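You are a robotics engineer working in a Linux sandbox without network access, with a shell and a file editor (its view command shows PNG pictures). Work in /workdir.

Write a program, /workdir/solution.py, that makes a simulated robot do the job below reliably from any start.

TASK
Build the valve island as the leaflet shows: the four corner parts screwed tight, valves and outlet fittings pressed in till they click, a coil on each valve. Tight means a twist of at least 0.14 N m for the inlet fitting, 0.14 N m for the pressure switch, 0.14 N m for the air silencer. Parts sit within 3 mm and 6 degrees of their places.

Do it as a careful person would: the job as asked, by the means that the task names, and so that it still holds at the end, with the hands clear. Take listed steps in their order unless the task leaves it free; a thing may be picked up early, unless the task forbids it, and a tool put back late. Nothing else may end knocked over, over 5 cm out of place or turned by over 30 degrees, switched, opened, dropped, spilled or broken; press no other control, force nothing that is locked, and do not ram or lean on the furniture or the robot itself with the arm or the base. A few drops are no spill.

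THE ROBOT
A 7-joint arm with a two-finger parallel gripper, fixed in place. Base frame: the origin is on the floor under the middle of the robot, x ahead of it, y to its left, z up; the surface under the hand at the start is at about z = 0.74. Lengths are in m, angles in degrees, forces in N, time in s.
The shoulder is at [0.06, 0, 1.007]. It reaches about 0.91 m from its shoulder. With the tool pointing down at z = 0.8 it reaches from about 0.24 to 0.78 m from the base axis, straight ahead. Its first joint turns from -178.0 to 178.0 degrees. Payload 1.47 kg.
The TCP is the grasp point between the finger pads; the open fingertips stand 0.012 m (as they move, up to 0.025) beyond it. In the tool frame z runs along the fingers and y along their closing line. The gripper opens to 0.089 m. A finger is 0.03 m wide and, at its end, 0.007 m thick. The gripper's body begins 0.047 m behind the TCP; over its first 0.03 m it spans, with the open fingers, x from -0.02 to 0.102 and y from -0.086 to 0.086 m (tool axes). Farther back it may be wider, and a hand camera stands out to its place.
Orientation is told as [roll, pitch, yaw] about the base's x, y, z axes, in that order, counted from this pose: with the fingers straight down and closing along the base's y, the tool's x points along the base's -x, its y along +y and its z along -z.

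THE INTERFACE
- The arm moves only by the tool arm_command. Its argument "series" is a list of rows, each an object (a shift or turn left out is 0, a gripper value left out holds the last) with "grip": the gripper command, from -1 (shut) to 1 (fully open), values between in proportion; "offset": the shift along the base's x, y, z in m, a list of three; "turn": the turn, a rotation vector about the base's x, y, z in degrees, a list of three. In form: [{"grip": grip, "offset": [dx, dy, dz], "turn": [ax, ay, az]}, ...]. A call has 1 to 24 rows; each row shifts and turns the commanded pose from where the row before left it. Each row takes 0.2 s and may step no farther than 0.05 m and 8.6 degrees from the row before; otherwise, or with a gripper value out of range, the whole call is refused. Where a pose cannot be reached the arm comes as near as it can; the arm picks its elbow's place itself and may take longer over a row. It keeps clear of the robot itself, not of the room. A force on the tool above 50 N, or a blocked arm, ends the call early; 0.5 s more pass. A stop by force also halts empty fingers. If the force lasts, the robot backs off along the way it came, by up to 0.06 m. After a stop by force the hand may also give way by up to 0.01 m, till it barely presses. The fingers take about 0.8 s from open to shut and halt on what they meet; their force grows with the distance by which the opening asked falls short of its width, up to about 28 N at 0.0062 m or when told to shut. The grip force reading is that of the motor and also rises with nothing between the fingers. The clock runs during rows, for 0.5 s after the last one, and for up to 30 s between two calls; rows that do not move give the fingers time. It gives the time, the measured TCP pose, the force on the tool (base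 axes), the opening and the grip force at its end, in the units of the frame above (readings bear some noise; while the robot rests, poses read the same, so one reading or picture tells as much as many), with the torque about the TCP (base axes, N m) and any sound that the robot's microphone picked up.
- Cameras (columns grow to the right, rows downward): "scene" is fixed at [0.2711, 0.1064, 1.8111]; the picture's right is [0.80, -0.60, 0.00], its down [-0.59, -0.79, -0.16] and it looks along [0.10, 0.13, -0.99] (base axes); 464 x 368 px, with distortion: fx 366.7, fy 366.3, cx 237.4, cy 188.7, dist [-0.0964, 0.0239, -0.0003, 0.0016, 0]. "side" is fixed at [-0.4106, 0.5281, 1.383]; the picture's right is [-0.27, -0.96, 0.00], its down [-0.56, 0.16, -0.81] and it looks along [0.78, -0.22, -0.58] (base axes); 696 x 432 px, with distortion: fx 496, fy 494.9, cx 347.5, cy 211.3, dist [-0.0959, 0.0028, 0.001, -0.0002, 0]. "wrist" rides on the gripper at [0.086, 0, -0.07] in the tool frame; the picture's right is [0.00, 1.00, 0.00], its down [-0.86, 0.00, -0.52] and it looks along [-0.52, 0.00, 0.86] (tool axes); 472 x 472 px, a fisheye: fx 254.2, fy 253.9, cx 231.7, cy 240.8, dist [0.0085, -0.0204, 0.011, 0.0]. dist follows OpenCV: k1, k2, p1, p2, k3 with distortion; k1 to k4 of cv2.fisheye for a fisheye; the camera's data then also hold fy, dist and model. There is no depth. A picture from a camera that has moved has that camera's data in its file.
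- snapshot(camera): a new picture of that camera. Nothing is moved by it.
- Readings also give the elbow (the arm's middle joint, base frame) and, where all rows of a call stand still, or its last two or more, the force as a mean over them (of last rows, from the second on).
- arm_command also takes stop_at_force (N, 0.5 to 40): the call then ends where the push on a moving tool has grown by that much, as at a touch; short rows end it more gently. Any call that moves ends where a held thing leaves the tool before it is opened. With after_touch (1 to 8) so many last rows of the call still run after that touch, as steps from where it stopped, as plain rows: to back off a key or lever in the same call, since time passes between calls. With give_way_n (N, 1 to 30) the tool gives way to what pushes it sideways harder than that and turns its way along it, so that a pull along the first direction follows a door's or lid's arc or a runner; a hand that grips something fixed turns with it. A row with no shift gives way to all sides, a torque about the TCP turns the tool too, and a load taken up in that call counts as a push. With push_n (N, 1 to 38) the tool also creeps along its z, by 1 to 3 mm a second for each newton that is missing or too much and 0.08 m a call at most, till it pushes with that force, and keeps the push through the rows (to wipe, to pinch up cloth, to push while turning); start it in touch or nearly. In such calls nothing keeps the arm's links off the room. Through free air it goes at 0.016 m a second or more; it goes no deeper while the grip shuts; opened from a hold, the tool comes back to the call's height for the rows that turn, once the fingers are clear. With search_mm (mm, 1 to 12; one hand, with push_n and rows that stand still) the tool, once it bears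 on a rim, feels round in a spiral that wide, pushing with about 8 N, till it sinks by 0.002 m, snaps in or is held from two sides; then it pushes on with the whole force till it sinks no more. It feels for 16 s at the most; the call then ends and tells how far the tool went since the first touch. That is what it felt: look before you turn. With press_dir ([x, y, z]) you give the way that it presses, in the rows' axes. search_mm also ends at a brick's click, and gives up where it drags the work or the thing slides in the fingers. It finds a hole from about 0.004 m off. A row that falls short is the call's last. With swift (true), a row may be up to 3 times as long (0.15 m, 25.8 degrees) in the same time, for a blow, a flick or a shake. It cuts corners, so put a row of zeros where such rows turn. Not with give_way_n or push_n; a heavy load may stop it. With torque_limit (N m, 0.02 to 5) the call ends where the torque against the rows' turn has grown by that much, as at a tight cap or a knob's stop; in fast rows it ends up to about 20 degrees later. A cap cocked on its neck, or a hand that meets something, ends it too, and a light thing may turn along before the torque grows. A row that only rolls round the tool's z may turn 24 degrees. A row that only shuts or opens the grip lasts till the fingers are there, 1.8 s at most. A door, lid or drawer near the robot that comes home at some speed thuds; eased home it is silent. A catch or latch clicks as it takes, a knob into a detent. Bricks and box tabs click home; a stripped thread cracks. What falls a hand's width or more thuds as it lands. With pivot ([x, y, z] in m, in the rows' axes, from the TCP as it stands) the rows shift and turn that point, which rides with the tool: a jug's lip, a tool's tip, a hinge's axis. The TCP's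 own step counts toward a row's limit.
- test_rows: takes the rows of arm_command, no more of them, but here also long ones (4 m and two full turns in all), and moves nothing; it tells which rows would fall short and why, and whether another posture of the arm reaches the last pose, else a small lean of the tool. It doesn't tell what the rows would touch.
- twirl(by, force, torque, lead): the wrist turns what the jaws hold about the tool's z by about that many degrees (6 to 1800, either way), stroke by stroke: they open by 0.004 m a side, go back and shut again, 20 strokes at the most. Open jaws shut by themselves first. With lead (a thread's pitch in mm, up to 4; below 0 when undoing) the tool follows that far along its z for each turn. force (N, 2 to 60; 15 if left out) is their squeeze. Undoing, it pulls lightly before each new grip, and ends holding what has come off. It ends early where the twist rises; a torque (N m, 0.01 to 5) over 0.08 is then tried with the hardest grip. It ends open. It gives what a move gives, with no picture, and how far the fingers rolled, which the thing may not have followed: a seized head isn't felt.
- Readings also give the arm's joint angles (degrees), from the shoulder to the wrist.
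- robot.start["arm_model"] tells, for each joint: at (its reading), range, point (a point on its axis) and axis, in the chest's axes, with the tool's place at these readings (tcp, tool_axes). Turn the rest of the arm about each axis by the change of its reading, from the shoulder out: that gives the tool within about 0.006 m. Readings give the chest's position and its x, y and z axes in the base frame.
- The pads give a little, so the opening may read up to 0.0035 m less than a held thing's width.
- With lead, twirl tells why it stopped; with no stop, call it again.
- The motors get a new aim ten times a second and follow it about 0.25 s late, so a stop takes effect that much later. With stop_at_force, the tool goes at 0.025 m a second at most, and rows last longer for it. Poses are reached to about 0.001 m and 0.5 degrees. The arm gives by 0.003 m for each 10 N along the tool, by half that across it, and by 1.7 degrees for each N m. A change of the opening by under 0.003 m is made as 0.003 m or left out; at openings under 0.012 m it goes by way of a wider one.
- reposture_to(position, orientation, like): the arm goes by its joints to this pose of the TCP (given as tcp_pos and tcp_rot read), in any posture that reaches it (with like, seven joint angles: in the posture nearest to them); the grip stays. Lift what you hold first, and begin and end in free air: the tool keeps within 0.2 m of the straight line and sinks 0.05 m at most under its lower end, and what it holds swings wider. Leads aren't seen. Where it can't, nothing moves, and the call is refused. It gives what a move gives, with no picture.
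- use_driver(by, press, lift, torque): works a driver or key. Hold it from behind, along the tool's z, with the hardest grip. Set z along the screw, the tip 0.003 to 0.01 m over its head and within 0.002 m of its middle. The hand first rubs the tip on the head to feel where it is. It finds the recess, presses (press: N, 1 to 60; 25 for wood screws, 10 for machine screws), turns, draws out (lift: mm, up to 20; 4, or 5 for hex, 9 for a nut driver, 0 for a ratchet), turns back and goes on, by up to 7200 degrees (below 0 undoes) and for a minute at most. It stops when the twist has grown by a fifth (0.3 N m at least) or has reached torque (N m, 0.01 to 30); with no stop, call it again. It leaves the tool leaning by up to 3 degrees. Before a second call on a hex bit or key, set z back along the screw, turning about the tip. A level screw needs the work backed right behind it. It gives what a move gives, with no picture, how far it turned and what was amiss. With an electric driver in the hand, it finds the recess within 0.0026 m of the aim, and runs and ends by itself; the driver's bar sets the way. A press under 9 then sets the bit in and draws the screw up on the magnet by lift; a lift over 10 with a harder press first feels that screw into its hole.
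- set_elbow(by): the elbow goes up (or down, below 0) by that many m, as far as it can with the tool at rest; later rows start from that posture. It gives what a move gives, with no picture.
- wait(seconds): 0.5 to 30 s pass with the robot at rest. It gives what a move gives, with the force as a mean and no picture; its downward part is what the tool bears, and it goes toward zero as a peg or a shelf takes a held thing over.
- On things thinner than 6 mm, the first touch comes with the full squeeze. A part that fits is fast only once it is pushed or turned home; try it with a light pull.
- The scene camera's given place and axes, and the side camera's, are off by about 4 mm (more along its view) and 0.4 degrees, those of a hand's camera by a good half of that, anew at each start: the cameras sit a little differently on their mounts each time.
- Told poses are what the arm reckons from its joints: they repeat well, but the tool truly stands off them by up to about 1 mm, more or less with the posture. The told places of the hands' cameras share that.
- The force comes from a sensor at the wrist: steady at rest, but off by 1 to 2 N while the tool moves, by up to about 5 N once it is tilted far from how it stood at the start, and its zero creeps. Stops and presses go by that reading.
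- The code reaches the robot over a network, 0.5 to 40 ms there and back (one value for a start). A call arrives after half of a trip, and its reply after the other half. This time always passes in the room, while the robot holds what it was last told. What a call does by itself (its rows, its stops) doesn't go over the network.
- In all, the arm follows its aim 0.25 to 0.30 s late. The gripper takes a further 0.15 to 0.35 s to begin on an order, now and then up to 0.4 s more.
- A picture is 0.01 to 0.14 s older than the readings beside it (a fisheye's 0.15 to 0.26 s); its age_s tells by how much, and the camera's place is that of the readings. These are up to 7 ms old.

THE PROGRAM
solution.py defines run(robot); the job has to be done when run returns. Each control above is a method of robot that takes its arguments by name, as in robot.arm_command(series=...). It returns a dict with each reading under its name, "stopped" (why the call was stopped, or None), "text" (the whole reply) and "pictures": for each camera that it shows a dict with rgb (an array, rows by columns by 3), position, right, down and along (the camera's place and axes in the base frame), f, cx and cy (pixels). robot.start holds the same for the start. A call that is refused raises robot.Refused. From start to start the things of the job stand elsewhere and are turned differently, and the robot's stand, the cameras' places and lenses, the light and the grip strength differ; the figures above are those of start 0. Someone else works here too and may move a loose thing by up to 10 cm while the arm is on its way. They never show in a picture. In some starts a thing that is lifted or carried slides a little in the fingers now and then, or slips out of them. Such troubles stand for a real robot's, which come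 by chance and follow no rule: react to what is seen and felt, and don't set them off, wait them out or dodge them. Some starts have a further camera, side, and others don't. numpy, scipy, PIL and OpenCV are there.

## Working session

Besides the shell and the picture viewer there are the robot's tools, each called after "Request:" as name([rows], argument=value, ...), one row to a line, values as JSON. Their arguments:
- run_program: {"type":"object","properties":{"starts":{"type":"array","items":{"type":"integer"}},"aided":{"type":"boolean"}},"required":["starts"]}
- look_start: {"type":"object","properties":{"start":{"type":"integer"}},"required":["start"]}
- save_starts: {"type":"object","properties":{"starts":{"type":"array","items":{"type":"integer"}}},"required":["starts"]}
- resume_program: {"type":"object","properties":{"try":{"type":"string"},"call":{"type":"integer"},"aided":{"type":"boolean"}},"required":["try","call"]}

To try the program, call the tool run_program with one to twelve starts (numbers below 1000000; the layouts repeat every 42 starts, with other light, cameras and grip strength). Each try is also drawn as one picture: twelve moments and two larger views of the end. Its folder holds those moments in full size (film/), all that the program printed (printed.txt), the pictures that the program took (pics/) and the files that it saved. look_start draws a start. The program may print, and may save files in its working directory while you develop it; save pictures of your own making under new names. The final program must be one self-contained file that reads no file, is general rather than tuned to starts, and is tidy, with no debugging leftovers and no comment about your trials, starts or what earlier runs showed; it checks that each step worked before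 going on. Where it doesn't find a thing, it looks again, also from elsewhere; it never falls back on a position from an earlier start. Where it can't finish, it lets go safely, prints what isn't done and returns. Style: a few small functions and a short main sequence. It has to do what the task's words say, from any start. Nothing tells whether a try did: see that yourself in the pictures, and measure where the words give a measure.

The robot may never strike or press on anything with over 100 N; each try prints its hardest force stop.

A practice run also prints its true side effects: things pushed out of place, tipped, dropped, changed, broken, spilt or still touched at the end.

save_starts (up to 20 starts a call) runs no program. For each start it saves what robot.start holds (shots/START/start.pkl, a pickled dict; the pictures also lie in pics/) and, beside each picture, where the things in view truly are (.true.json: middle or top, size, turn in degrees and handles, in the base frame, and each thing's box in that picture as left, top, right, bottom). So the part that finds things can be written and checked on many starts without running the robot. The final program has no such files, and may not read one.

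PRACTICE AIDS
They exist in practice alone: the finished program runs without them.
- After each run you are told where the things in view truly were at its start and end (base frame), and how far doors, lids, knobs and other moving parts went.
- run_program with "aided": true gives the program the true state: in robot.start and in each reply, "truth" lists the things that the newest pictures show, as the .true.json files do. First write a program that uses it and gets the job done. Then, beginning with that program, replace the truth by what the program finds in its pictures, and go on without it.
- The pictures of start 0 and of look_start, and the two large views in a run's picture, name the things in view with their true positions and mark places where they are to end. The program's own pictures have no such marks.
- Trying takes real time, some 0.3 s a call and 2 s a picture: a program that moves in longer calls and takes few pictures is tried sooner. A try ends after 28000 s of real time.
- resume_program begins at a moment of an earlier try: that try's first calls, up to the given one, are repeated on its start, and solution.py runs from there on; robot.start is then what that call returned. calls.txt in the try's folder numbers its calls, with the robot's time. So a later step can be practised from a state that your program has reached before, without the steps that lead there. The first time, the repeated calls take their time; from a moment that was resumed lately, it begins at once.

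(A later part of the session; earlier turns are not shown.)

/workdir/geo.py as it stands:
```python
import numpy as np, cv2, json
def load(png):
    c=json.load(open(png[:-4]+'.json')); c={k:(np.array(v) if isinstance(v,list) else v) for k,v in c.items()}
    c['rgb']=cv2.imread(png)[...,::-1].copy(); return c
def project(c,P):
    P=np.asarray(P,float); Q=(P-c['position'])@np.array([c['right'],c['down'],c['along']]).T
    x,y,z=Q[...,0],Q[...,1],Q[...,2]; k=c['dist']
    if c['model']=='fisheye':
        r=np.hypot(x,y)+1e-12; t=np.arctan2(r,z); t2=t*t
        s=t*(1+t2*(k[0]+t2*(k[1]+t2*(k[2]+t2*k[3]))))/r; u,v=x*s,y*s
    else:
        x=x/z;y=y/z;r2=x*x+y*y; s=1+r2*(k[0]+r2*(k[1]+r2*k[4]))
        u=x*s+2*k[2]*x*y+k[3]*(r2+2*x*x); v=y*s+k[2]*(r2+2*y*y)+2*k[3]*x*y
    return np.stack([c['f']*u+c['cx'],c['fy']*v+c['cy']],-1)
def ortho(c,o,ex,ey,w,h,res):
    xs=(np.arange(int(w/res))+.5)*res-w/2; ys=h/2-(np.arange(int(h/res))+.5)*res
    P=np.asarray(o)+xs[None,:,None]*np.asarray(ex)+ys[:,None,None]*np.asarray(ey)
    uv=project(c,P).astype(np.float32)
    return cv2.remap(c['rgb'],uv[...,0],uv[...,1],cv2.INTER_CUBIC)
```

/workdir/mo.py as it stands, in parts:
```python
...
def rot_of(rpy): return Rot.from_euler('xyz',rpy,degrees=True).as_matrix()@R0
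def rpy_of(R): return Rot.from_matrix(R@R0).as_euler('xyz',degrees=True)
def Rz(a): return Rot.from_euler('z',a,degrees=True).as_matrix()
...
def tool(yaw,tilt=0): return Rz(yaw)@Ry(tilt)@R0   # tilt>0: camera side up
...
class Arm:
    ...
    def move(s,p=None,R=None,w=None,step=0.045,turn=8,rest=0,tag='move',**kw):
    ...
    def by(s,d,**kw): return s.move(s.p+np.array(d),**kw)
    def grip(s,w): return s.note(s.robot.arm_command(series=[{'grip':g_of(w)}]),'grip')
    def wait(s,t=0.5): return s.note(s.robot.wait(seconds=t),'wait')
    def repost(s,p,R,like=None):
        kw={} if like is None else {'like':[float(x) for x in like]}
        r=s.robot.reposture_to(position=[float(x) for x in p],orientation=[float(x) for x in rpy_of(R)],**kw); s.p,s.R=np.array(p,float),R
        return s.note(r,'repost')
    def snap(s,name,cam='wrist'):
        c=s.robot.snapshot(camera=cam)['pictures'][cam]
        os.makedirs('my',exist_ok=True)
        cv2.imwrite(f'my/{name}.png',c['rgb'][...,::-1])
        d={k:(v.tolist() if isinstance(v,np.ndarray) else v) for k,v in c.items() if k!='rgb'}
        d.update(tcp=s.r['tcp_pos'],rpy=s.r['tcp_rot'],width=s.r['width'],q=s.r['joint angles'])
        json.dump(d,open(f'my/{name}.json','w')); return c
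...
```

View /workdir/v/a.png

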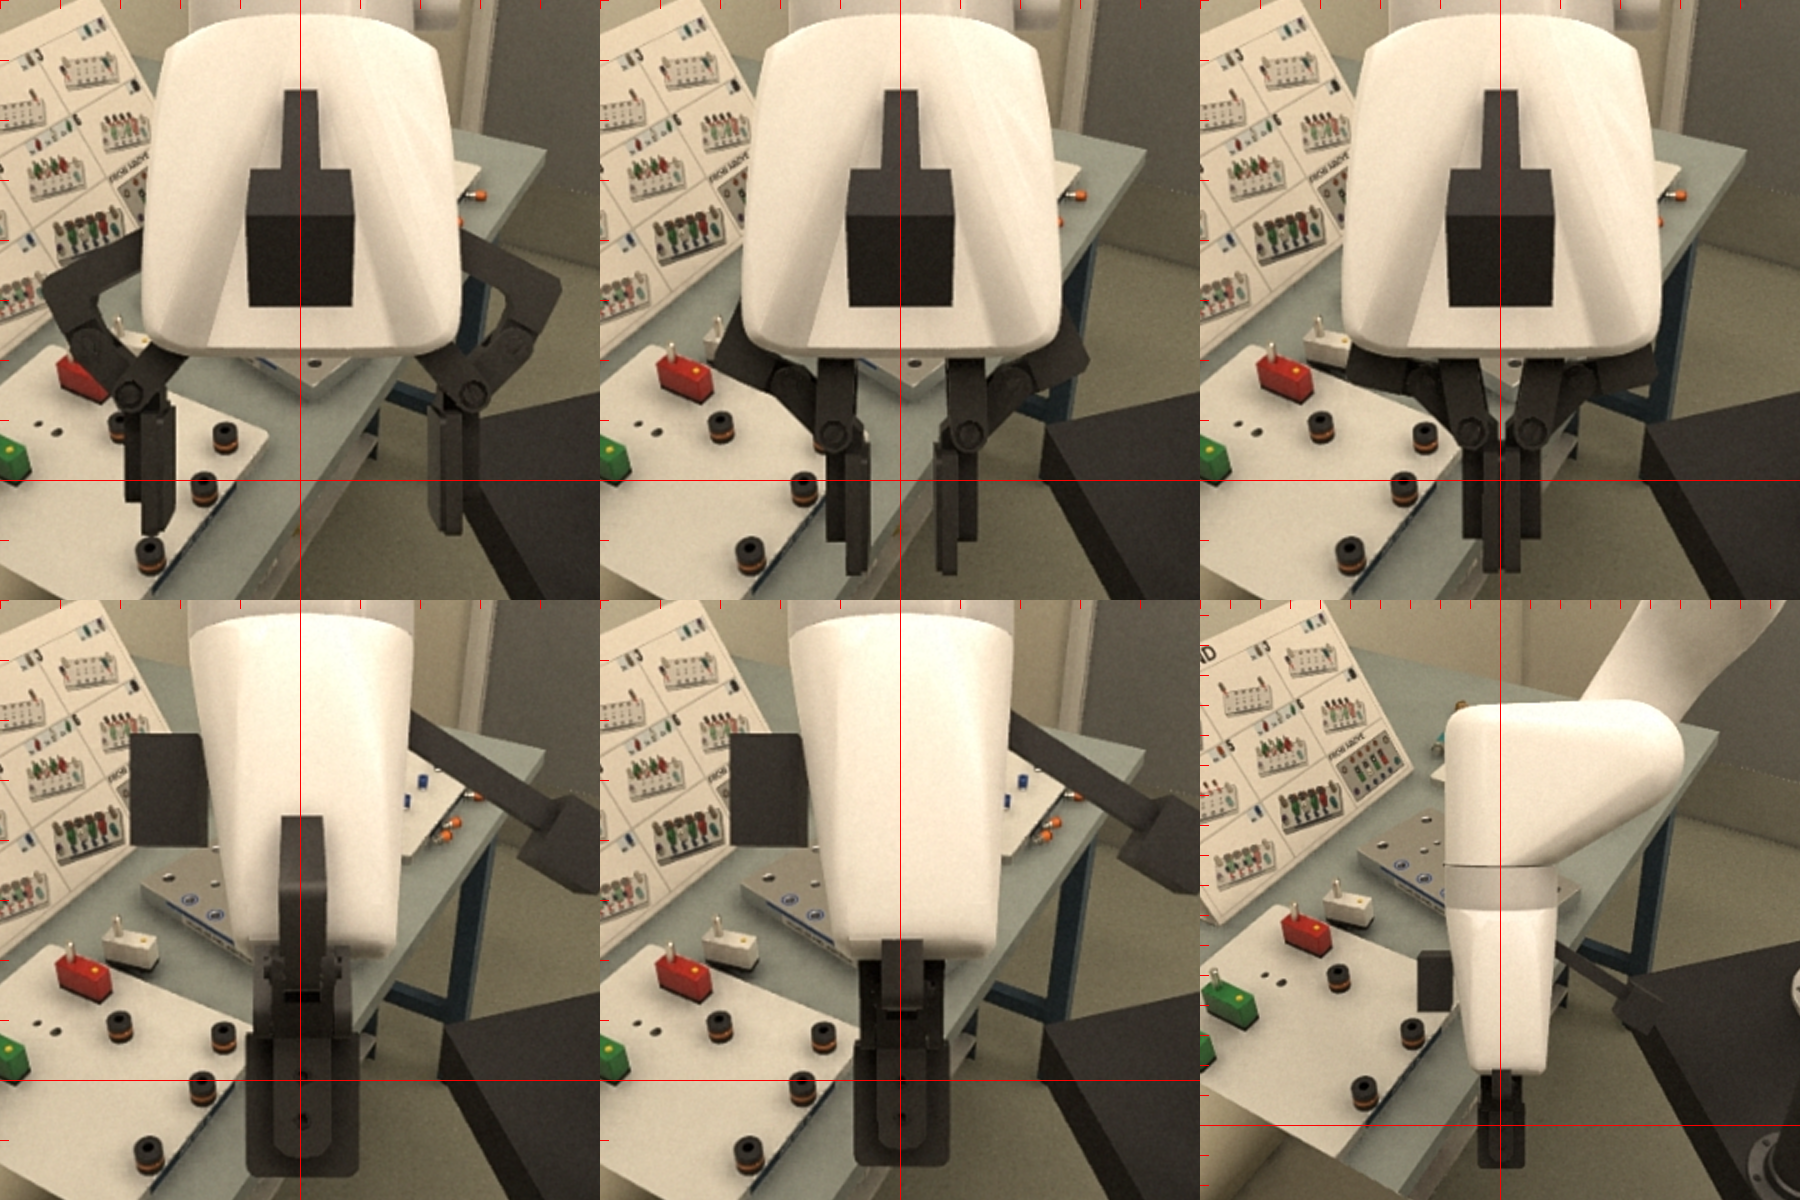

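```bash
cd /workdir; cat >> mo.py <<'E'

def rotm(v): return Rot.from_rotvec(v).as_matrix()
class Kin:
    def __init__(s,start):
        m=start['arm_model']; C=np.array(start['chest axes']).T; o=np.array(start['chest position'])
        s.at=np.radians(m['at']); s.lo,s.hi=np.radians(m['range']).T
        s.pt=np.array(m['point'])@C.T+o; ax=np.array(m['axis'])@C.T; s.ax=ax/np.linalg.norm(ax,axis=1)[:,None]
        s.p=C@m['tcp']+o; s.R=Rot.from_matrix(C@np.array(m['tool_axes']).T).as_matrix()
    def fk(s,q):
        q=np.atleast_2d(q); n=len(q); R=np.tile(np.eye(3),(n,1,1)); t=np.zeros((n,3)); P=[];Ax=[]
        for j in range(7):
            P.append(R@s.pt[j]+t); Ax.append(R@s.ax[j])
            R=R@rotm((q[:,j]-s.at[j])[:,None]*s.ax[j]); t=P[-1]-R@s.pt[j]
        return R@s.p+t,R@s.R,np.stack(P,1),np.stack(Ax,1)
    def solve(s,p,R,q,iters=30):
        W=np.array([1,1,.25,1,1,1,1.])
        for i in range(iters):
            pp,RR,P,Ax=s.fk(q)
            e=np.hstack([p-pp,.3*Rot.from_matrix(R@RR.transpose(0,2,1)).as_rotvec()])
            J=np.concatenate([np.cross(Ax,pp[:,None]-P),.3*Ax],2).transpose(0,2,1)
            pull=np.zeros_like(q); 
            if i<iters-5: pull[:,2]=-.5*q[:,2]
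            JW=J*W
            d=pull+(JW.transpose(0,2,1)@np.linalg.solve(JW@J.transpose(0,2,1)+1e-4*np.eye(6),e[...,None]-J@pull[...,None]))[...,0]
            q=q+d*np.minimum(1,.5/np.abs(d).max(1,keepdims=True).clip(1e-9))
            q[:,6]=(q[:,6]+np.pi)%(2*np.pi)-np.pi
        return q,np.linalg.norm(e,axis=1)
    def ik(s,p,R):
        w=p-.25*R[:,2]; az=np.arctan2(w[1],w[0]-.06)
        seeds=np.radians([[0,10,0,110,q5,60,0] for q5 in (0,60,-60)]); seeds[:,0]=az
        seeds[:,6]=(az-np.arctan2(R[1,0],R[0,0])+np.pi)%(2*np.pi)-np.pi
        q,e=s.solve(p,R,seeds)
        m=np.minimum(q-s.lo,s.hi-q).min(1)
        cost=e*1e3+(m<np.radians(5))*10+np.abs(q[:,4])*.3+np.abs(q[:,2])
        k=np.argmin(cost)
        return np.degrees(q[k]) if cost[k]<5 else None
def goto(s,p,R,w=None):
    if not hasattr(s,'kin'): s.kin=Kin(s.robot.start)
    q=s.kin.ik(np.array(p,float),R)
    if q is None: raise RuntimeError(f'no ik {p} {rpy_of(R)}')
    if w is not None: s.grip(w)
    r=s.repost(p,R,q)
    if s.verbose: print('   planned',np.round(q).astype(int))
    if np.linalg.norm(np.array(r['tcp_pos'])-p)>.005: raise RuntimeError('not there')
    return r
Arm.goto=goto
def look(s,target,az,el,dist,name,roll=0):
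    R=tool(az,el-58.84); al=R@np.array([-0.5174,0,0.8557]); R=rotm(al*np.radians(roll))@R
    s.goto(np.array(target)-al*dist-R@np.array([0.086,0,-0.07]),R); s.wait(); return s.snap(name)
Arm.look=look
E
python3 - <<'E'
from mo import *
d=pickle.load(open('shots/0/start.pkl','rb')); K=Kin(d)
t=time.time()
for a in [([.379,.348,.85],tool(120)),([.379,.348,.8],tool(122,45)),([.379,.348,.8],tool(222,45)),([.379,.348,.8],tool(60,45)),([.7,.2,.8],tool(222,45)),([.3,.1,.8],tool(222,-30))]:
    print(np.round(K.ik(np.array(a[0]),a[1])))
print(time.time()-t)
E
cat > solution.py <<'E'
import sys; sys.path.insert(0,'/workdir')
from mo import *
def run(robot):
    A=Arm(robot)
    uv=lambda u,v,z: Rz(-45)@np.array([u,v,z])
    M=np.array([0.379,0.348,0.767])
    A.goto([.35,.32,.95],tool(120))
    k=0
    for yaw in (70,130,190,250,310,10):
        R=tool(yaw); A.goto(M+[0,0,.11],R); A.wait(); A.snap(f'cal_a{yaw}')
    for yaw,el,d in ((122,90,.16),(212,90,.2),(302,90,.16),(122,110,.17),(302,110,.17),(180,70,.17),(80,70,.17),(0,70,.17),(270,70,.25)):
        try: A.look(M,yaw,el,d,f'cal_b{yaw}_{el}')
        except RuntimeError as e: print(e)
    P=Rz(-148)@np.array([0.105,0,0])+[0.379,0.348,0]
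    A.goto([P[0],P[1],0.86],tool(122))
    for w in (0.0,0.014,0.022,0.04,0.06):
        A.move([P[0],P[1],0.797],tool(122),w,rest=3,tag='x')
        A.by([0,0,-0.015],stop_at_force=3,step=0.001,tag=f'touch{w}'); A.wait()
        A.by([0,0,0.005],tag='x')
    for t in (15,30,45,60,-15,-30):
        A.move([P[0],P[1],0.81],tool(122,t),0.014,rest=3,tag='x')
        A.by([0,0,-0.024],stop_at_force=3,step=0.001,tag=f'touch tilt{t}'); A.wait()
        A.by([0,0,0.005],tag='x')
    A.move([P[0],P[1],0.9],tool(122,0),0.0888,rest=3)
    def views(name,p,yaws,els=(90,60),d=.13):
        A.move([A.p[0],A.p[1],.92])
        for y in yaws:
            for el in els:
                try: A.look(p,y,el,d+(.03 if el<80 else 0),f'{name}_{y}_{el}')
                except RuntimeError as e: print(e)
    A.verbose=False
    views('fit',[.554,0,.747],(90,200,300),d=.11)
    views('sw',uv(.28,.715,.75),(100,300),d=.12)
    views('sil',uv(.40,.74,.75),(100,300),d=.12)
    views('coil',[.225,.526,.767],(100,),els=(90,65),d=.14)
    views('valve',[.337,.501,.775],(100,200,300),els=(90,70),d=.15)
    views('leaf',uv(0,.75,.76),(130,330),els=(90,),d=.4)
E
```

```text
[ 48.  10.   0. 126.   0.  44. 108.]
[ 64.  32.   0. 107. -39.  73. 145.]
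[ 53.  22.   0. 156.  11. -43.  -1.]AttributeError: 'NoneType' object has no attribute 'rint'

The above exception was the direct cause of the following exception:

Traceback (most recent call last):
  File "<stdin>", line 5, in <module>
TypeError: loop of ufunc does not support argument 0 of type NoneType which has no callable rint method
```

Request:
run_program(starts=[0])

```text
start 0: the program ran to its end; ended at 208 s after 138 calls; force stops 2, the hardest at 59 N; side effects: vi orange0 on the floor; picture: runs/005_start0/film.png
truly, at the start (base frame, m): valve manifold middle [0.379, 0.348, 0.753], turned -148.0 degrees; solenoid coil middle [0.071, 0.52, 0.767], turned 82.0 degrees; solenoid coil middle [0.225, 0.526, 0.767], turned -1.0 degrees; solenoid coil middle [0.128, 0.465, 0.767], turned 120.0 degrees; solenoid coil middle [0.183, 0.433, 0.767], turned -171.0 degrees; air valve middle [0.171, 0.68, 0.781], turned -45.0 degrees; outlet fitting middle [0.493, 0.153, 0.761], turned -45.0 degrees; outlet fitting middle [0.554, 0.0, 0.747], turned 67.0 degrees; air valve middle [0.337, 0.501, 0.774], turned -34.0 degrees; outlet fitting middle [0.535, 0.111, 0.761], turned -45.0 degrees; outlet fitting middle [0.532, 0.27, 0.747], turned 45.0 degrees; air valve middle [0.214, 0.638, 0.781], turned -45.0 degrees; outlet fitting middle [0.578, 0.068, 0.761], turned -45.0 degrees; outlet fitting middle [0.468, 0.087, 0.747], turned 115.0 degrees; air valve middle [0.299, 0.553, 0.781], turned -45.0 degrees; outlet fitting middle [0.62, 0.026, 0.761], turned -45.0 degrees
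truly, at the end (base frame, m): valve manifold middle [0.4, 0.335, 0.753], turned -154.0 degrees; solenoid coil middle [0.055, 0.522, 0.767], turned 78.0 degrees; solenoid coil middle [0.178, 0.554, 0.767], turned -7.0 degrees; solenoid coil middle [0.108, 0.462, 0.767], turned 116.0 degrees; solenoid coil middle [0.161, 0.427, 0.767], turned -174.0 degrees; air valve middle [0.166, 0.674, 0.781], turned -49.0 degrees; outlet fitting middle [0.465, 0.139, 0.761], turned -52.0 degrees; outlet fitting middle [0.379, 0.419, 0.007], turned -175.0 degrees; air valve middle [0.337, 0.501, 0.774], turned -34.0 degrees; outlet fitting middle [0.502, 0.092, 0.761], turned -52.0 degrees; outlet fitting middle [0.532, 0.27, 0.747], turned 45.0 degrees; air valve middle [0.205, 0.629, 0.781], turned -49.0 degrees; outlet fitting middle [0.539, 0.044, 0.761], turned -71.0 degrees; outlet fitting middle [0.439, 0.071, 0.747], turned 35.0 degrees; air valve middle [0.256, 0.553, 0.767], turned -175.0 degrees; outlet fitting middle [0.575, -0.003, 0.761], turned -54.0 degrees
  0.3 -0.2] dR [ 0.2  0.1 -0.4] F [0.0, -0.1, 0.0] T [0.02, -0.01, -0.01] w 0.0143 0.0 q [ 42  -1  -1 150  53  39  54] None ['mean force: [-0.15, 0.0, 0.01]', 'stops so far: 1, the hardest at 59 N'] {'mean force': [-0.15, 0.0, 0.01], 'stops so far': '1, the hardest at 59 N'}
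touch tilt-30 t 142.5 p [0.29, 0.2925, 0.7962] dp [ 0.   0.1 10.2] dR [ 0.2  0.1 -0.4] F [-0.1, 0.0, 0.4] T [-0.01, -0.03, 0.01] w 0.0143 0.0 q [ 42   2  -1 150  56  37  51] stopped in row 16: the force on the tool changed by as much as was asked; the commanded pose now lies on the row's line, as far along as the tool got ['stops so far: 1, the hardest at 59 N', "stopped in row 16: the force on the tool changed by as much as was asked; the commanded pose now lies on the row's line, as far along as the tool got"] {'stops so far': '1, the hardest at 59 N', 'stopped in row 16': "the force on the tool changed by as much as was asked; the commanded pose now lies on the row's line, as far along as the tool got"}
wait t 143.5 p [0.29, 0.2925, 0.7962] dp [0. 0. 0.] dR [0. 0. 0.] F [-0.2, -0.1, 0.4] T [-0.02, -0.04, 0.0] w 0.0143 0.1 q [ 42   2  -1 150  56  37  51] None ['mean force: [-0.08, -0.02, 0.35]', 'stops so far: 1, the hardest at 59 N'] {'mean force': [-0.08, -0.02, 0.35], 'stops so far': '1, the hardest at 59 N'}
x t 144.2 p [0.29, 0.2926, 0.8009] dp [ 0.   0.1 -0.3] dR [0. 0. 0.] F [-0.1, -0.1, -0.2] T [0.04, -0.03, -0.01] w 0.0143 0.0 q [ 42   1  -1 150  55  38  52] None ['stops so far: 1, the hardest at 59 N'] {'stops so far': '1, the hardest at 59 N'}
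move t 146.2 p [0.2901, 0.2931, 0.9003] dp [0.1 0.7 0.3] dR [-0.  -0.4  0.4] F [-0.2, -0.2, -0.2] T [0.02, -0.05, -0.01] w 0.0888 0.1 q [ 39 -14  12 143   4  50 107] None ['mean force: [-0.34, -0.38, 0.11]', 'stops so far: 1, the hardest at 59 N'] {'mean force': [-0.34, -0.38, 0.11], 'stops so far': '1, the hardest at 59 N'}
not there
not there
not there
no ik [0.69708136 0.34439744 0.76559576] [  0.    31.16 100.  ]
no ik [0.72225814 0.2752248  0.76559576] [ 6.36110936e-15  3.11600000e+01 -6.00000000e+01]
no ik [0.79961184 0.2772223  0.76559576] [  0.    31.16 100.  ]
no ik [0.80443998 0.24984057 0.80817319] [6.36110936e-15 1.16000000e+00 1.00000000e+02]
no ik [0.82478862 0.20804966 0.76559576] [ 6.36110936e-15  3.11600000e+01 -6.00000000e+01]
no ik [0.81088655 0.23212875 0.80817319] [  0.     1.16 -60.  ]
no ik [0.50630449 0.55896267 1.05558529] [  0.    31.16 130.  ]
no ik [0.56269968 0.51164149 1.05558529] [  0.    31.16 -30.  ]
```

```bash
cd /workdir; cat > pp.sh <<'E'
#!/bin/bash
sed -e 's/{.*//' -e 's/  */ /g' -e "s/None \[\]//" -e "s/'mean force: [^']*',* *//" -e "s/'stops so far[^']*',* *//" -e "s/None \[\]//" -e 's/: the force on the tool changed.*/ force/' $1 | cut -c1-${2:-220}
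E
chmod +x pp.sh; ./pp.sh runs/005_start0/printed.txt | grep -v "^x\|^wait" | sed -e 's/T \[[^]]*\]//' | head -60; cat runs/005_start0/calls.txt | tail -42 | tr '\n' ';'
```

```text
repost t 5.0 p [0.3499, 0.3194, 0.9498] dp [-0.1 -0.6 -0.2] dR [-0.1 0.2 0.2] F [-0.1, -0.2, 0.1]  w 0.0888 0.0 q [ 44 -6 3 126 0 60 107]  
 planned [ 48 -6 0 127 0 59 108]
repost t 6.7 p [0.3795, 0.3483, 0.8773] dp [0.5 0.3 0.3] dR [0.3 0.1 0. ] F [0.0, -0.1, 0.1]  w 0.0888 0.0 q [ 44 7 4 124 0 49 158]  
 planned [ 48 7 0 124 0 49 157]
repost t 9.9 p [0.379, 0.3479, 0.8771] dp [ 0. -0.1 0.1] dR [ 0. 0.1 -0.1] F [-0.1, 0.0, -0.1]  w 0.0888 0.0 q [ 47 7 1 124 0 49 98]  
 planned [ 48 7 0 124 0 49 98]
repost t 12.8 p [0.3787, 0.3481, 0.8769] dp [-0.3 0.1 -0.1] dR [-0.2 0.1 0.2] F [0.0, 0.0, 0.1]  w 0.0888 0.0 q [ 42 7 5 124 -1 49 38]  
 planned [ 48 7 0 124 0 49 38]
repost t 15.8 p [0.3792, 0.348, 0.877] dp [0.2 0. 0. ] dR [-0. -0.1 0.2] F [-0.2, -0.2, 0.0]  w 0.0888 0.0 q [ 46 7 2 124 0 49 -22]  
 planned [ 48 7 0 124 0 49 -22]
repost t 18.8 p [0.3792, 0.3483, 0.8771] dp [0.2 0.3 0.1] dR [ 0.1 -0.2 -0.1] F [0.0, -0.2, -0.1]  w 0.0888 0.0 q [ 41 7 6 124 -1 48 -82]  
 planned [ 48 7 0 124 0 49 -83]
repost t 21.8 p [0.3791, 0.348, 0.8771] dp [0.1 0. 0.1] dR [ 0.1 0.1 -0.1] F [-0.1, -0.1, 0.0]  w 0.0888 0.1 q [ 43 7 4 124 -1 49 -142]  
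 planned [ 47 7 0 124 0 49 -143]
repost t 29.0 p [0.3593, 0.3798, 0.8228] dp [0.1 0.1 0.2] dR [-0.3 0.1 0.1] F [-0.1, -0.4, -0.1]  w 0.0888 0.0 q [ 63 26 0 109 -29 66 138]  
 planned [ 63 26 0 109 -29 66 138]
repost t 32.1 p [0.3475, 0.328, 0.8634] dp [ 0.2 -0.2 0.8] dR [ 0.3 -0.1 0.3] F [0.1, -0.3, -0.3]  w 0.0888 0.0 q [ 47 -6 -4 152 -64 6 73]  
 planned [ 43 -6 0 152 -63 7 72]
repost t 37.7 p [0.3989, 0.3163, 0.8226] dp [ 0.1 -0. 0. ] dR [-0.1 0.2 -0.1] F [0.0, -0.1, 0.0]  w 0.0888 0.1 q [ 30 14 2 128 44 47 -124]  
 planned [ 32 14 0 128 44 48 -124]
repost t 44.7 p [0.349, 0.3967, 0.816] dp [ 0.5 -0.1 0.1] dR [0.2 0.1 0.2] F [-0.2, -0.3, -0.3]  w 0.0888 0.0 q [ 72 40 -1 93 -37 85 145]  
 planned [ 71 40 0 93 -37 86 146]
repost t 49.6 p [0.3218, 0.306, 0.7907] dp [-87.7 6.8 -25.2] dR [-86.5 23.8 -58.2] F [2.1, -3.2, 5.4]  w 0.0896 0.9 q [ 44 28 -2 110 12 76 -6] the force on the tool passed its limit at 59 N (the re
 planned [ 20 23 0 123 58 65 -143]
not there
repost t 51.7 p [0.366, 0.3476, 0.8416] dp [-0.3 -0.4 0.2] dR [-0.2 -0. 0.1] F [-0.2, -0.1, 0.0]  w 0.0888 0.0 q [ 52 6 0 135 -16 34 64]  
 planned [ 51 6 0 135 -16 33 64]
repost t 55.3 p [0.3809, 0.3611, 0.8418] dp [-0.3 0.6 0.4] dR [ 0. -0.3 0.1] F [-0.3, 0.0, 0.1]  w 0.0888 0.1 q [ 53 18 -2 114 -6 58 154]  
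 planned [ 51 19 0 113 -6 58 154]
repost t 62.9 p [0.3918, 0.348, 0.8413] dp [ 0.1 0. -0.1] dR [ 0.2 0. -0.1] F [-0.1, 0.0, 0.1]  w 0.0888 0.1 q [ 42 17 2 116 9 55 -142]  
 planned [ 43 17 0 116 9 56 -143]
repost t 66.4 p [0.3787, 0.3629, 0.9169] dp [-0.3 0.2 0.3] dR [-0.2 0.1 0. ] F [-0.1, -0.1, -0.1]  w 0.0888 0.0 q [ 48 1 -2 127 11 45 -51]  
 planned [ 46 1 0 127 11 44 -51]
repost t 71.4 p [0.2897, 0.2922, 0.8605] dp [-0.3 -0.2 0.5] dR [-0.1 -0.1 0.1] F [0.1, 0.1, 0.3]  w 0.0888 0.0 q [ 48 -9 3 146 1 43 109]  
 planned [ 52 -9 0 146 0 43 110]
touch0.0 t 75.1 p [0.2897, 0.2926, 0.7912] dp [-0.3 0.2 9.2] dR [-0.2 0.1 -0. ] F [-0.3, -0.1, 0.3]  w 0.0 22.4 q [ 48 2 4 149 0 30 110] stopped in row 8 force
touch0.014 t 80.2 p [0.2906, 0.2921, 0.7923] dp [ 0.6 -0.3 10.3] dR [ 0.3 -0.3 0.1] F [-0.1, 0.0, 0.2]  w 0.014 0.0 q [ 48 1 4 149 0 29 110] stopped in row 7 force
touch0.022 t 85.4 p [0.2897, 0.2925, 0.7921] dp [-0.3 0.1 10.1] dR [-0.1 0.1 0.1] F [-0.4, -0.3, 0.3]  w 0.0219 0.1 q [ 48 1 4 149 0 30 110] stopped in row 8 force
touch0.04 t 91.0 p [0.29, 0.2923, 0.791] dp [ 0. -0.1 9. ] dR [0. 0. 0.1] F [-0.5, -0.4, 0.4]  w 0.04 0.1 q [ 48 2 4 149 0 29 110] stopped in row 10 force
touch0.06 t 97.0 p [0.2901, 0.2927, 0.7881] dp [0.1 0.3 6.1] dR [ 0. 0. -0.4] F [0.0, 0.0, 0.2]  w 0.0599 0.2 q [ 48 2 4 149 0 29 111] stopped in row 12 force
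touch tilt15 t 104.2 p [0.2898, 0.2922, 0.795] dp [-0.2 -0.2 9. ] dR [0.3 0.2 0. ] F [-0.3, -0.1, 0.1]  w 0.0143 0.0 q [ 51 5 6 143 -21 41 133] stopped in row 17 force
touch tilt30 t 111.2 p [0.2897, 0.2922, 0.7961] dp [-0.3 -0.2 10.1] dR [-0.3 0. 0.2] F [-0.2, -0.4, 0.2]  w 0.014 0.1 q [ 56 12 8 135 -33 56 146] stopped in row 16 force
touch tilt45 t 118.4 p [0.2905, 0.2925, 0.7952] dp [0.5 0.1 9.2] dR [ 0.1 0.1 -0.2] F [-0.3, -0.4, 0.7]  w 0.0143 0.0 q [ 62 21 9 126 -39 71 155] stopped in row 17 force
touch tilt60 t 126.3 p [0.2893, 0.2925, 0.7924] dp [-0.7 0.1 6.4] dR [-0.1 -0.3 0. ] F [-0.5, -0.6, 0.6]  w 0.0143 0.3 q [ 68 32 8 117 -42 86 160] stopped in row 20 force
touch tilt-15 t 135.5 p [0.2908, 0.2919, 0.7951] dp [ 0.8 -0.5 9.1] dR [-0.1 0.3 0.4] F [-0.6, -0.3, 0.6]  w 0.014 0.1 q [ 45 0 2 151 31 29 78] stopped in row 19 force
touch tilt-30 t 142.5 p [0.29, 0.2925, 0.7962] dp [ 0. 0.1 10.2] dR [ 0.2 0.1 -0.4] F [-0.1, 0.0, 0.4]  w 0.0143 0.0 q [ 42 2 -1 150 56 37 51] stopped in row 16 force
move t 146.2 p [0.2901, 0.2931, 0.9003] dp [0.1 0.7 0.3] dR [-0. -0.4 0.4] F [-0.2, -0.2, -0.2]  w 0.0888 0.1 q [ 39 -14 12 143 4 50 107]  
not there
not there
not there
no ik [0.69708136 0.34439744 0.76559576] [ 0. 31.16 100. ]
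no ik [0.72225814 0.2752248 0.76559576] [ 6.36110936e-15 3.11600000e+01 -6.00000000e+01]
no ik [0.79961184 0.2772223 0.76559576] [ 0. 31.16 100. ]
no ik [0.80443998 0.24984057 0.80817319] [6.36110936e-15 1.16000000e+00 1.00000000e+02]
no ik [0.82478862 0.20804966 0.76559576] [ 6.36110936e-15 3.11600000e+01 -6.00000000e+01]
no ik [0.81088655 0.23212875 0.80817319] [ 0. 1.16 -60. ]
no ik [0.50630449 0.55896267 1.05558529] [ 0. 31.16 130. ]
no ik [0.56269968 0.51164149 1.05558529] [ 0. 31.16 -30. ]
97 155.5 s reposture_to;98 156.5 s wait;99 156.5 s snapshot;100 159.7 s reposture_to;101 161.0 s reposture_to;102 162.0 s wait;103 162.1 s snapshot;104 163.2 s arm_command;105 168.4 s reposture_to;106 169.4 s wait;107 169.5 s snapshot;108 174.2 s reposture_to;109 175.2 s wait;110 175.2 s snapshot;111 176.5 s arm_command;112 177.4 s arm_command;113 183.2 s reposture_to;114 184.3 s wait;115 184.3 s snapshot;116 186.1 s reposture_to;117 187.1 s wait;118 187.1 s snapshot;119 188.2 s arm_command;120 190.1 s reposture_to;121 191.1 s wait;122 191.1 s snapshot;123 192.8 s reposture_to;124 193.8 s wait;125 193.8 s snapshot;126 195.6 s reposture_to;127 196.6 s wait;128 196.6 s snapshot;129 198.3 s reposture_to;130 199.3 s wait;131 199.3 s snapshot;132 203.3 s reposture_to;133 204.3 s wait;134 204.3 s snapshot;135 205.8 s reposture_to;136 206.8 s wait;137 206.8 s snapshot;138 207.8 s arm_command;
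```

```bash
cd /workdir; cat > cal.py <<'E'
from geo import *
from mo import *
from scipy.optimize import least_squares
from scipy import ndimage as ndi
RINGS=np.array([[x,y,0] for y in (.052,-.052) for x in (-.063,-.021,.021,.063)])
HOLES=np.array([[x,y,0] for y in (.012,-.012) for x in (-.063,-.021,.021,.063)]+[[x,y,0] for x in (-.113,.113) for y in (-.04,.04)])
def rings(c,o,yaw):
    R=Rz(yaw); out=[]
    res=.0004; n=80
    g=(np.arange(61)-30)*res; rr=np.hypot(*np.meshgrid(g,g))
    T=(np.exp(-((rr-.0087)/.001)**2)).astype(np.float32)
    for k,p in enumerate(RINGS):
        P=o+R@p
        i=ortho(c,P,R[:,0],R[:,1],(n+1.01)*res,(n+1.01)*res,res).astype(np.float32)+5
        ch=(i[...,0]-i[...,2])/i.sum(2)*(1 if k<4 else -1)
        s=cv2.matchTemplate(ch,T,cv2.TM_CCOEFF_NORMED); y,x=np.unravel_index(s.argmax(),s.shape)
        if s.max()<.7 or min(x,y)==0 or max(x,y)==s.shape[0]-1: continue
        f=lambda a,b,c_:(a-c_)/(2*(a-2*b+c_))
        dx=x+f(*s[y,x-1:x+2])-10; dy=y+f(*s[y-1:y+2,x])-10
        out.append((k,project(c,P+R@[dx*res,-dy*res,0]),s.max()))
    return out
def corrected(c,x):
    Rt=rot_of(c['rpy']); D=Rt@rotm(x[3:6])@Rt.T
    d=dict(c); d['position']=c['position']+Rt@x[:3]
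    for k in ('right','down','along'): d[k]=D@c[k]
    return d
if __name__=='__main__':
    import glob,sys
    names=[f'cal_a{y}' for y in (70,130,190,250,310,10)]+['cal_b122_90','cal_b212_90','cal_b302_90','cal_b122_110']
    C=[load(f'runs/005_start0/my/{n}.png') for n in names]
    for c in C:
        Rt=rot_of(c['rpy']); print(np.round(Rt.T@(c['position']-c['tcp'])*1e3,2),np.round(Rt.T@c['along'],4))
    obs=[rings(c,np.array([.379,.348,.767]),-148) for c in C]
    print([len(o) for o in obs],[round(float(np.mean([a[2] for a in o])),2) for o in obs])
    def res(x,use):
        r=[]
        for j in use:
            c=corrected(C[j],x); k=[a[0] for a in obs[j]]
            r.append(project(c,RINGS[k]@Rz(x[9]).T+x[6:9])-np.array([a[1] for a in obs[j]]))
        return r
    for use in (range(10),range(6),(0,2,4),(1,3,5,6,8)):
        s=least_squares(lambda x:np.concatenate([np.vstack(res(x,use)).ravel()/.15,x[:3]/.002,x[3:6]/.004]),[0]*6+[.379,.348,.767,-148.],x_scale=[1e-3]*9+[.1])
        print(np.round(s.x[:3]*1e3,2),np.round(np.degrees(s.x[3:6]),3),np.round(s.x[6:],4))
        print('  ',[(np.round(r.mean(0),2).tolist(),round(float(r.std(0).mean()),2)) for r in res(s.x,range(10))])
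        print('  sd',np.round(np.sqrt(np.diag(np.linalg.inv(s.jac.T@s.jac)))*1e3,2))
E
python3 cal.py
```

```text
[ 86.88  -0.56 -70.11] [-0.517  -0.0009  0.856 ]
[ 86.62   0.98 -70.2 ] [-5.175e-01  3.000e-04  8.557e-01]
[ 85.05   1.1  -70.45] [-5.160e-01  5.000e-04  8.566e-01]
[ 84.66   0.42 -70.2 ] [-0.5173  0.0016  0.8557]
[ 84.89  -0.88 -70.5 ] [-5.176e-01  7.000e-04  8.556e-01]
[ 85.96  -0.98 -70.25] [-0.518   0.      0.8553]
[ 86.51   0.78 -69.7 ] [-5.160e-01 -4.000e-04  8.566e-01]
[ 85.21   1.25 -70.38] [-0.5174  0.      0.8557]
[ 84.64  -0.72 -70.91] [-5.172e-01  3.000e-04  8.559e-01]
[ 86.2    0.46 -69.61] [-5.160e-01  1.000e-04  8.566e-01]
[8, 8, 8, 8, 8, 8, 6, 8, 6, 0] [0.9, 0.9, 0.89, 0.86, 0.9, 0.89, 0.95, 0.89, 0.93, nan]
numpy/_core/fromnumeric.py:3860: RuntimeWarning: Mean of empty slice.
  return _methods._mean(a, axis=axis, dtype=dtype,
numpy/_core/_methods.py:144: RuntimeWarning: invalid value encountered in scalar divide
  ret = ret.dtype.type(ret / rcount)
Traceback (most recent call last):
  File "/workdir/cal.py", line 42, in <module>
    s=least_squares(lambda x:np.concatenate([np.vstack(res(x,use)).ravel()/.15,x[:3]/.002,x[3:6]/.004]),[0]*6+[.379,.348,.767,-148.],x_scale=[1e-3]*9+[.1])
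  File "/workdir/cal.py", line 42, in <lambda>
    s=least_squares(lambda x:np.concatenate([np.vstack(res(x,use)).ravel()/.15,x[:3]/.002,x[3:6]/.004]),[0]*6+[.379,.348,.767,-148.],x_scale=[1e-3]*9+[.1])
                                                       ~~~^^^^^^^
  File "/workdir/cal.py", line 39, in res
    r.append(project(c,RINGS[k]@Rz(x[9]).T+x[6:9])-np.array([a[1] for a in obs[j]]))
             ~~~~~~~~~~~~~~~~~~~~~~~~~~~~~~~~~~~~~^~~~~~~~~~~~~~~~~~~~~~~~~~~~~~~~~
ValueError: operands could not be broadcast together with shapes (0,2) (0,) 
```

```bash
cd /workdir; python3 - <<'E'
from cal import *
import glob
fs=sorted(glob.glob('runs/005_start0/my/*.png'))+sorted(glob.glob('runs/004_start0/my/*wrist*.png'))
C=[load(f) for f in fs]
A=np.vstack([np.hstack([rot_of(c['rpy']),np.eye(3)]) for c in C]); b=np.concatenate([c['position']-c['tcp'] for c in C])
x=np.linalg.lstsq(A,b,rcond=None)[0]; print(np.round(x*1e3,2))
for f,c in zip(fs,C):
    R=rot_of(c['rpy']); Cm=np.array([c['right'],c['down'],c['along']]).T
    N=np.array([[0,1,0],[-.8557,0,-.5174],[-.5174,0,.8557]]).T
    print(f[-22:],np.round((c['position']-c['tcp']-R@x[:3])*1e3,2),np.round(Rot.from_matrix(Cm@N.T@R.T).as_rotvec(degrees=True),2),np.round(c['q']).astype(int))
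E
sed -i "s/,'cal_b122_110'\]/]/; s/range(10)/range(9)/g" cal.py; python3 cal.py | tail -12
```

```text
[ 8.566e+01 -3.000e-02 -7.036e+01  1.000e-02 -1.230e+00 -1.300e-01]
_start0/my/cal_a10.png [-0.13 -0.99 -0.11] [-0.04 -0.05  0.07] [  43    7    4  124   -1   49 -142]
start0/my/cal_a130.png [-0.16 -1.38 -0.16] [0.01 0.   0.03] [ 47   7   1 124   0  49  98]
start0/my/cal_a190.png [-0.41 -1.21  0.09] [ 0.04 -0.09  0.1 ] [ 42   7   5 124  -1  49  38]
start0/my/cal_a250.png [ 0.08 -1.1  -0.16] [-0.02 -0.07  0.05] [ 46   7   2 124   0  49 -22]
start0/my/cal_a310.png [-0.16 -1.14  0.14] [ 0.02 -0.04  0.02] [ 41   7   6 124  -1  48 -81]
_start0/my/cal_a70.png [ 0.09 -1.33 -0.26] [-0.06 -0.07  0.05] [ 44   7   4 124   0  49 158]
tart0/my/cal_b0_70.png [ 0.02 -1.47 -0.34] [-0.01  0.03  0.09] [  42   17    2  116    9   55 -142]
t0/my/cal_b122_110.png [ 0.08 -1.04 -0.06] [-0.08 -0.05 -0.02] [ 72  40  -1  93 -37  85 145]
rt0/my/cal_b122_90.png [-0.11 -1.34 -0.13] [-0.07 -0.07  0.07] [ 63  26   0 109 -29  66 138]
rt0/my/cal_b180_70.png [-0.07 -0.99 -0.26] [-0.05 -0.03  0.06] [ 52   6   0 135 -16  34  64]
rt0/my/cal_b212_90.png [ 0.34 -1.28 -0.23] [-0.   -0.    0.04] [ 47  -6  -4 152 -64   6  73]
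rt0/my/cal_b270_70.png [ 0.03 -1.16 -0.02] [ 0.05 -0.06  0.08] [ 48   1  -2 127  11  45 -52]
rt0/my/cal_b302_90.png [ 0.02 -1.35 -0.06] [ 0.02 -0.01  0.08] [  30   14    2  128   44   47 -124]
art0/my/cal_b80_70.png [-0.06 -1.37 -0.64] [-0.03 -0.09  0.1 ] [ 53  18  -2 114  -6  58 154]
rt0/my/coil_100_65.png [ 0.1  -1.39 -0.23] [-0.01 -0.06  0.04] [ 74  28   0  99  -3  58 156]
rt0/my/coil_100_90.png [ 0.38 -0.81 -0.03] [ 0.02 -0.06  0.1 ] [ 80  64  -3  44  -8 100 159]
art0/my/fit_200_60.png [ 0.02 -1.26 -0.04] [ 0.01 -0.07  0.07] [ -1  17   0 127   1  35 -21]
art0/my/fit_300_60.png [ 0.01 -1.22 -0.24] [ 0.01 -0.06  0.11] [  -2   21    0  120    2   39 -123]
tart0/my/fit_90_60.png [ 0.1  -1.33 -0.34] [ 0.03 -0.03  0.07] [  2  20   0 122  -2  38  93]
tart0/my/sw_100_60.png [ 0.06 -1.22  0.15] [-0.06 -0.08  0.09] [ 28  66  -5  40   3  74 106]
tart0/my/sw_300_60.png [-0.13 -1.28 -0.2 ] [ 0.08 -0.05  0.11] [ 23  66   3  41  -2  73 -95]
t0/my/valve_100_70.png [-0.12 -1.09 -0.16] [-0.05 -0.02  0.09] [ 64  34   0  86  -7  69 147]
t0/my/valve_100_90.png [-0.14 -1.12  0.03] [-0.08 -0.02  0.11] [ 70  66  -1  40 -15 102 150]
t0/my/valve_200_70.png [-0.17 -1.24 -0.49] [-0.05 -0.06  0.09] [ 63  20   0 112 -12  40  53]
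t0/my/valve_200_90.png [ 0.05 -1.24 -0.2 ] [ 0.03 -0.09  0.05] [ 67  19   0 125 -59  26 100]
t0/my/valve_300_70.png [-0.15 -1.11  0.11] [ 0.03 -0.04  0.05] [ 56  22   2 108  13  45 -72]
t0/my/valve_300_90.png [ 0.21 -1.   -0.23] [-0.03 -0.01  0.07] [  47   23    4  117   48   39 -107]
art0/my/blue_wrist.png [ 0.   -1.21  0.07] [-0.02 -0.06  0.08] [ 156  -13  -30  118  -33   68 -171]
art0/my/coil_wrist.png [-0.28 -1.53 -0.16] [ 0.02 -0.06  0.11] [  86   57  -43   48 -146  -84  -80]
tart0/my/g_wrist_0.png [ 0.13 -1.28  0.04] [ 0.02 -0.06  0.06] [102  21  27  61  -9 100 -38]
art0/my/g_wrist_22.png [ 0.13 -1.28  0.04] [ 0.02 -0.06  0.06] [102  21  27  61  -9 100 -38]
art0/my/g_wrist_40.png [ 0.13 -1.28 -0.06] [ 0.02 -0.07  0.06] [102  21  27  61  -9 100 -38]
art0/my/g_wrist_60.png [ 0.13 -1.28  0.04] [ 0.02 -0.07  0.06] [102  21  27  61  -9 100 -38]
art0/my/g_wrist_89.png [ 0.13 -1.18  0.04] [ 0.02 -0.07  0.06] [102  21  27  61  -9 100 -38]
rt0/my/inlet_wrist.png [ 0.03 -1.45 -0.24] [ 0.   -0.04  0.06] [ 175  -91  -48  121  -64  131 -175]
tart0/my/sil_wrist.png [ 0.07 -1.43 -0.27] [-0.06 -0.03  0.04] [ 175  -85  -45  120  -73  128 -175]
rt0/my/valve_wrist.png [ 0.3  -1.06 -0.29] [-0.03 -0.01  0.09] [ 175  -66  -48  151  -76   83 -175]
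[-0.68  0.69 -0.06] [-0.052 -0.    -0.007] [   0.3789    0.3466    0.7673 -147.8989]
   [([0.27, -0.11], 0.05), ([-0.08, 0.12], 0.06), ([-0.02, -0.24], 0.07), ([-0.14, 0.14], 0.05), ([0.18, 0.05], 0.08), ([-0.2, 0.03], 0.05), ([0.01, -0.32], 0.04), ([0.22, -0.33], 0.03), ([-0.06, -0.63], 0.05)]
  sd [1.6000e-01 3.7000e-01 1.9700e+00 8.9000e-01 9.0000e-01 3.9200e+00
 2.0000e-02 2.0000e-02 1.9700e+00 2.2562e+02]
[-0.62  0.77 -0.63] [-0.04  -0.002 -0.063] [   0.3789    0.3465    0.768  -147.8378]
   [([0.15, -0.06], 0.04), ([-0.17, 0.21], 0.07), ([-0.12, -0.1], 0.08), ([-0.31, 0.3], 0.06), ([-0.03, 0.15], 0.06), ([-0.38, 0.08], 0.06), ([-0.11, -0.72], 0.08), ([0.06, -0.57], 0.05), ([-0.33, -0.99], 0.05)]
  sd [2.2000e-01 4.1000e-01 1.9900e+00 1.2300e+00 1.2300e+00 3.9300e+00
 3.0000e-02 3.0000e-02 2.0000e+00 2.2684e+02]
[-0.7   0.75  0.71] [ 0.031 -0.019 -0.083] [   0.3789    0.3466    0.7665 -147.8043]
   [([0.33, -0.2], 0.05), ([0.01, -0.03], 0.07), ([0.14, -0.39], 0.08), ([0.04, 0.04], 0.05), ([0.34, -0.0], 0.07), ([-0.1, -0.01], 0.06), ([0.01, 0.1], 0.03), ([0.33, 0.0], 0.05), ([0.06, -0.1], 0.06)]
  sd [2.0000e-01 2.1000e-01 1.0000e-01 6.9000e-01 1.0700e+00 2.3800e+00
 2.0000e-02 2.0000e-02 1.0000e-01 1.3307e+02]
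```

```bash
cd /workdir; python3 - <<'E'
from geo import *
ims=[]
def crop(f,P,h=60,sc=4):
    c=load(f); u,v=project(c,P).astype(int); i=cv2.getRectSubPix(c['rgb'],(2*h,2*h),(float(u),float(v)))
    return cv2.resize(i,(480,480),interpolation=cv2.INTER_CUBIC)
d='runs/005_start0/my/'
from mo import Rz
uv=lambda u,v,z: Rz(-45)@np.array([u,v,z])
ims=[crop(d+'fit_90_60.png',[.554,0,.747],50),crop(d+'fit_200_60.png',[.554,0,.747],50),crop(d+'sw_100_60.png',uv(.28,.715,.75),70),crop(d+'sw_300_60.png',uv(.28,.715,.75),70),
crop(d+'valve_100_70.png',[.337,.501,.775],80),crop(d+'valve_300_70.png',[.337,.501,.775],80),crop(d+'coil_100_65.png',[.2,.53,.767],90),crop('runs/003_start0/pics/026_wrist.png',[.468,.087,.747],60)]
cv2.imwrite('v/a.png',np.vstack([np.hstack(ims[:4]),np.hstack(ims[4:])])[...,::-1])
E
```

```text
(no output)
```

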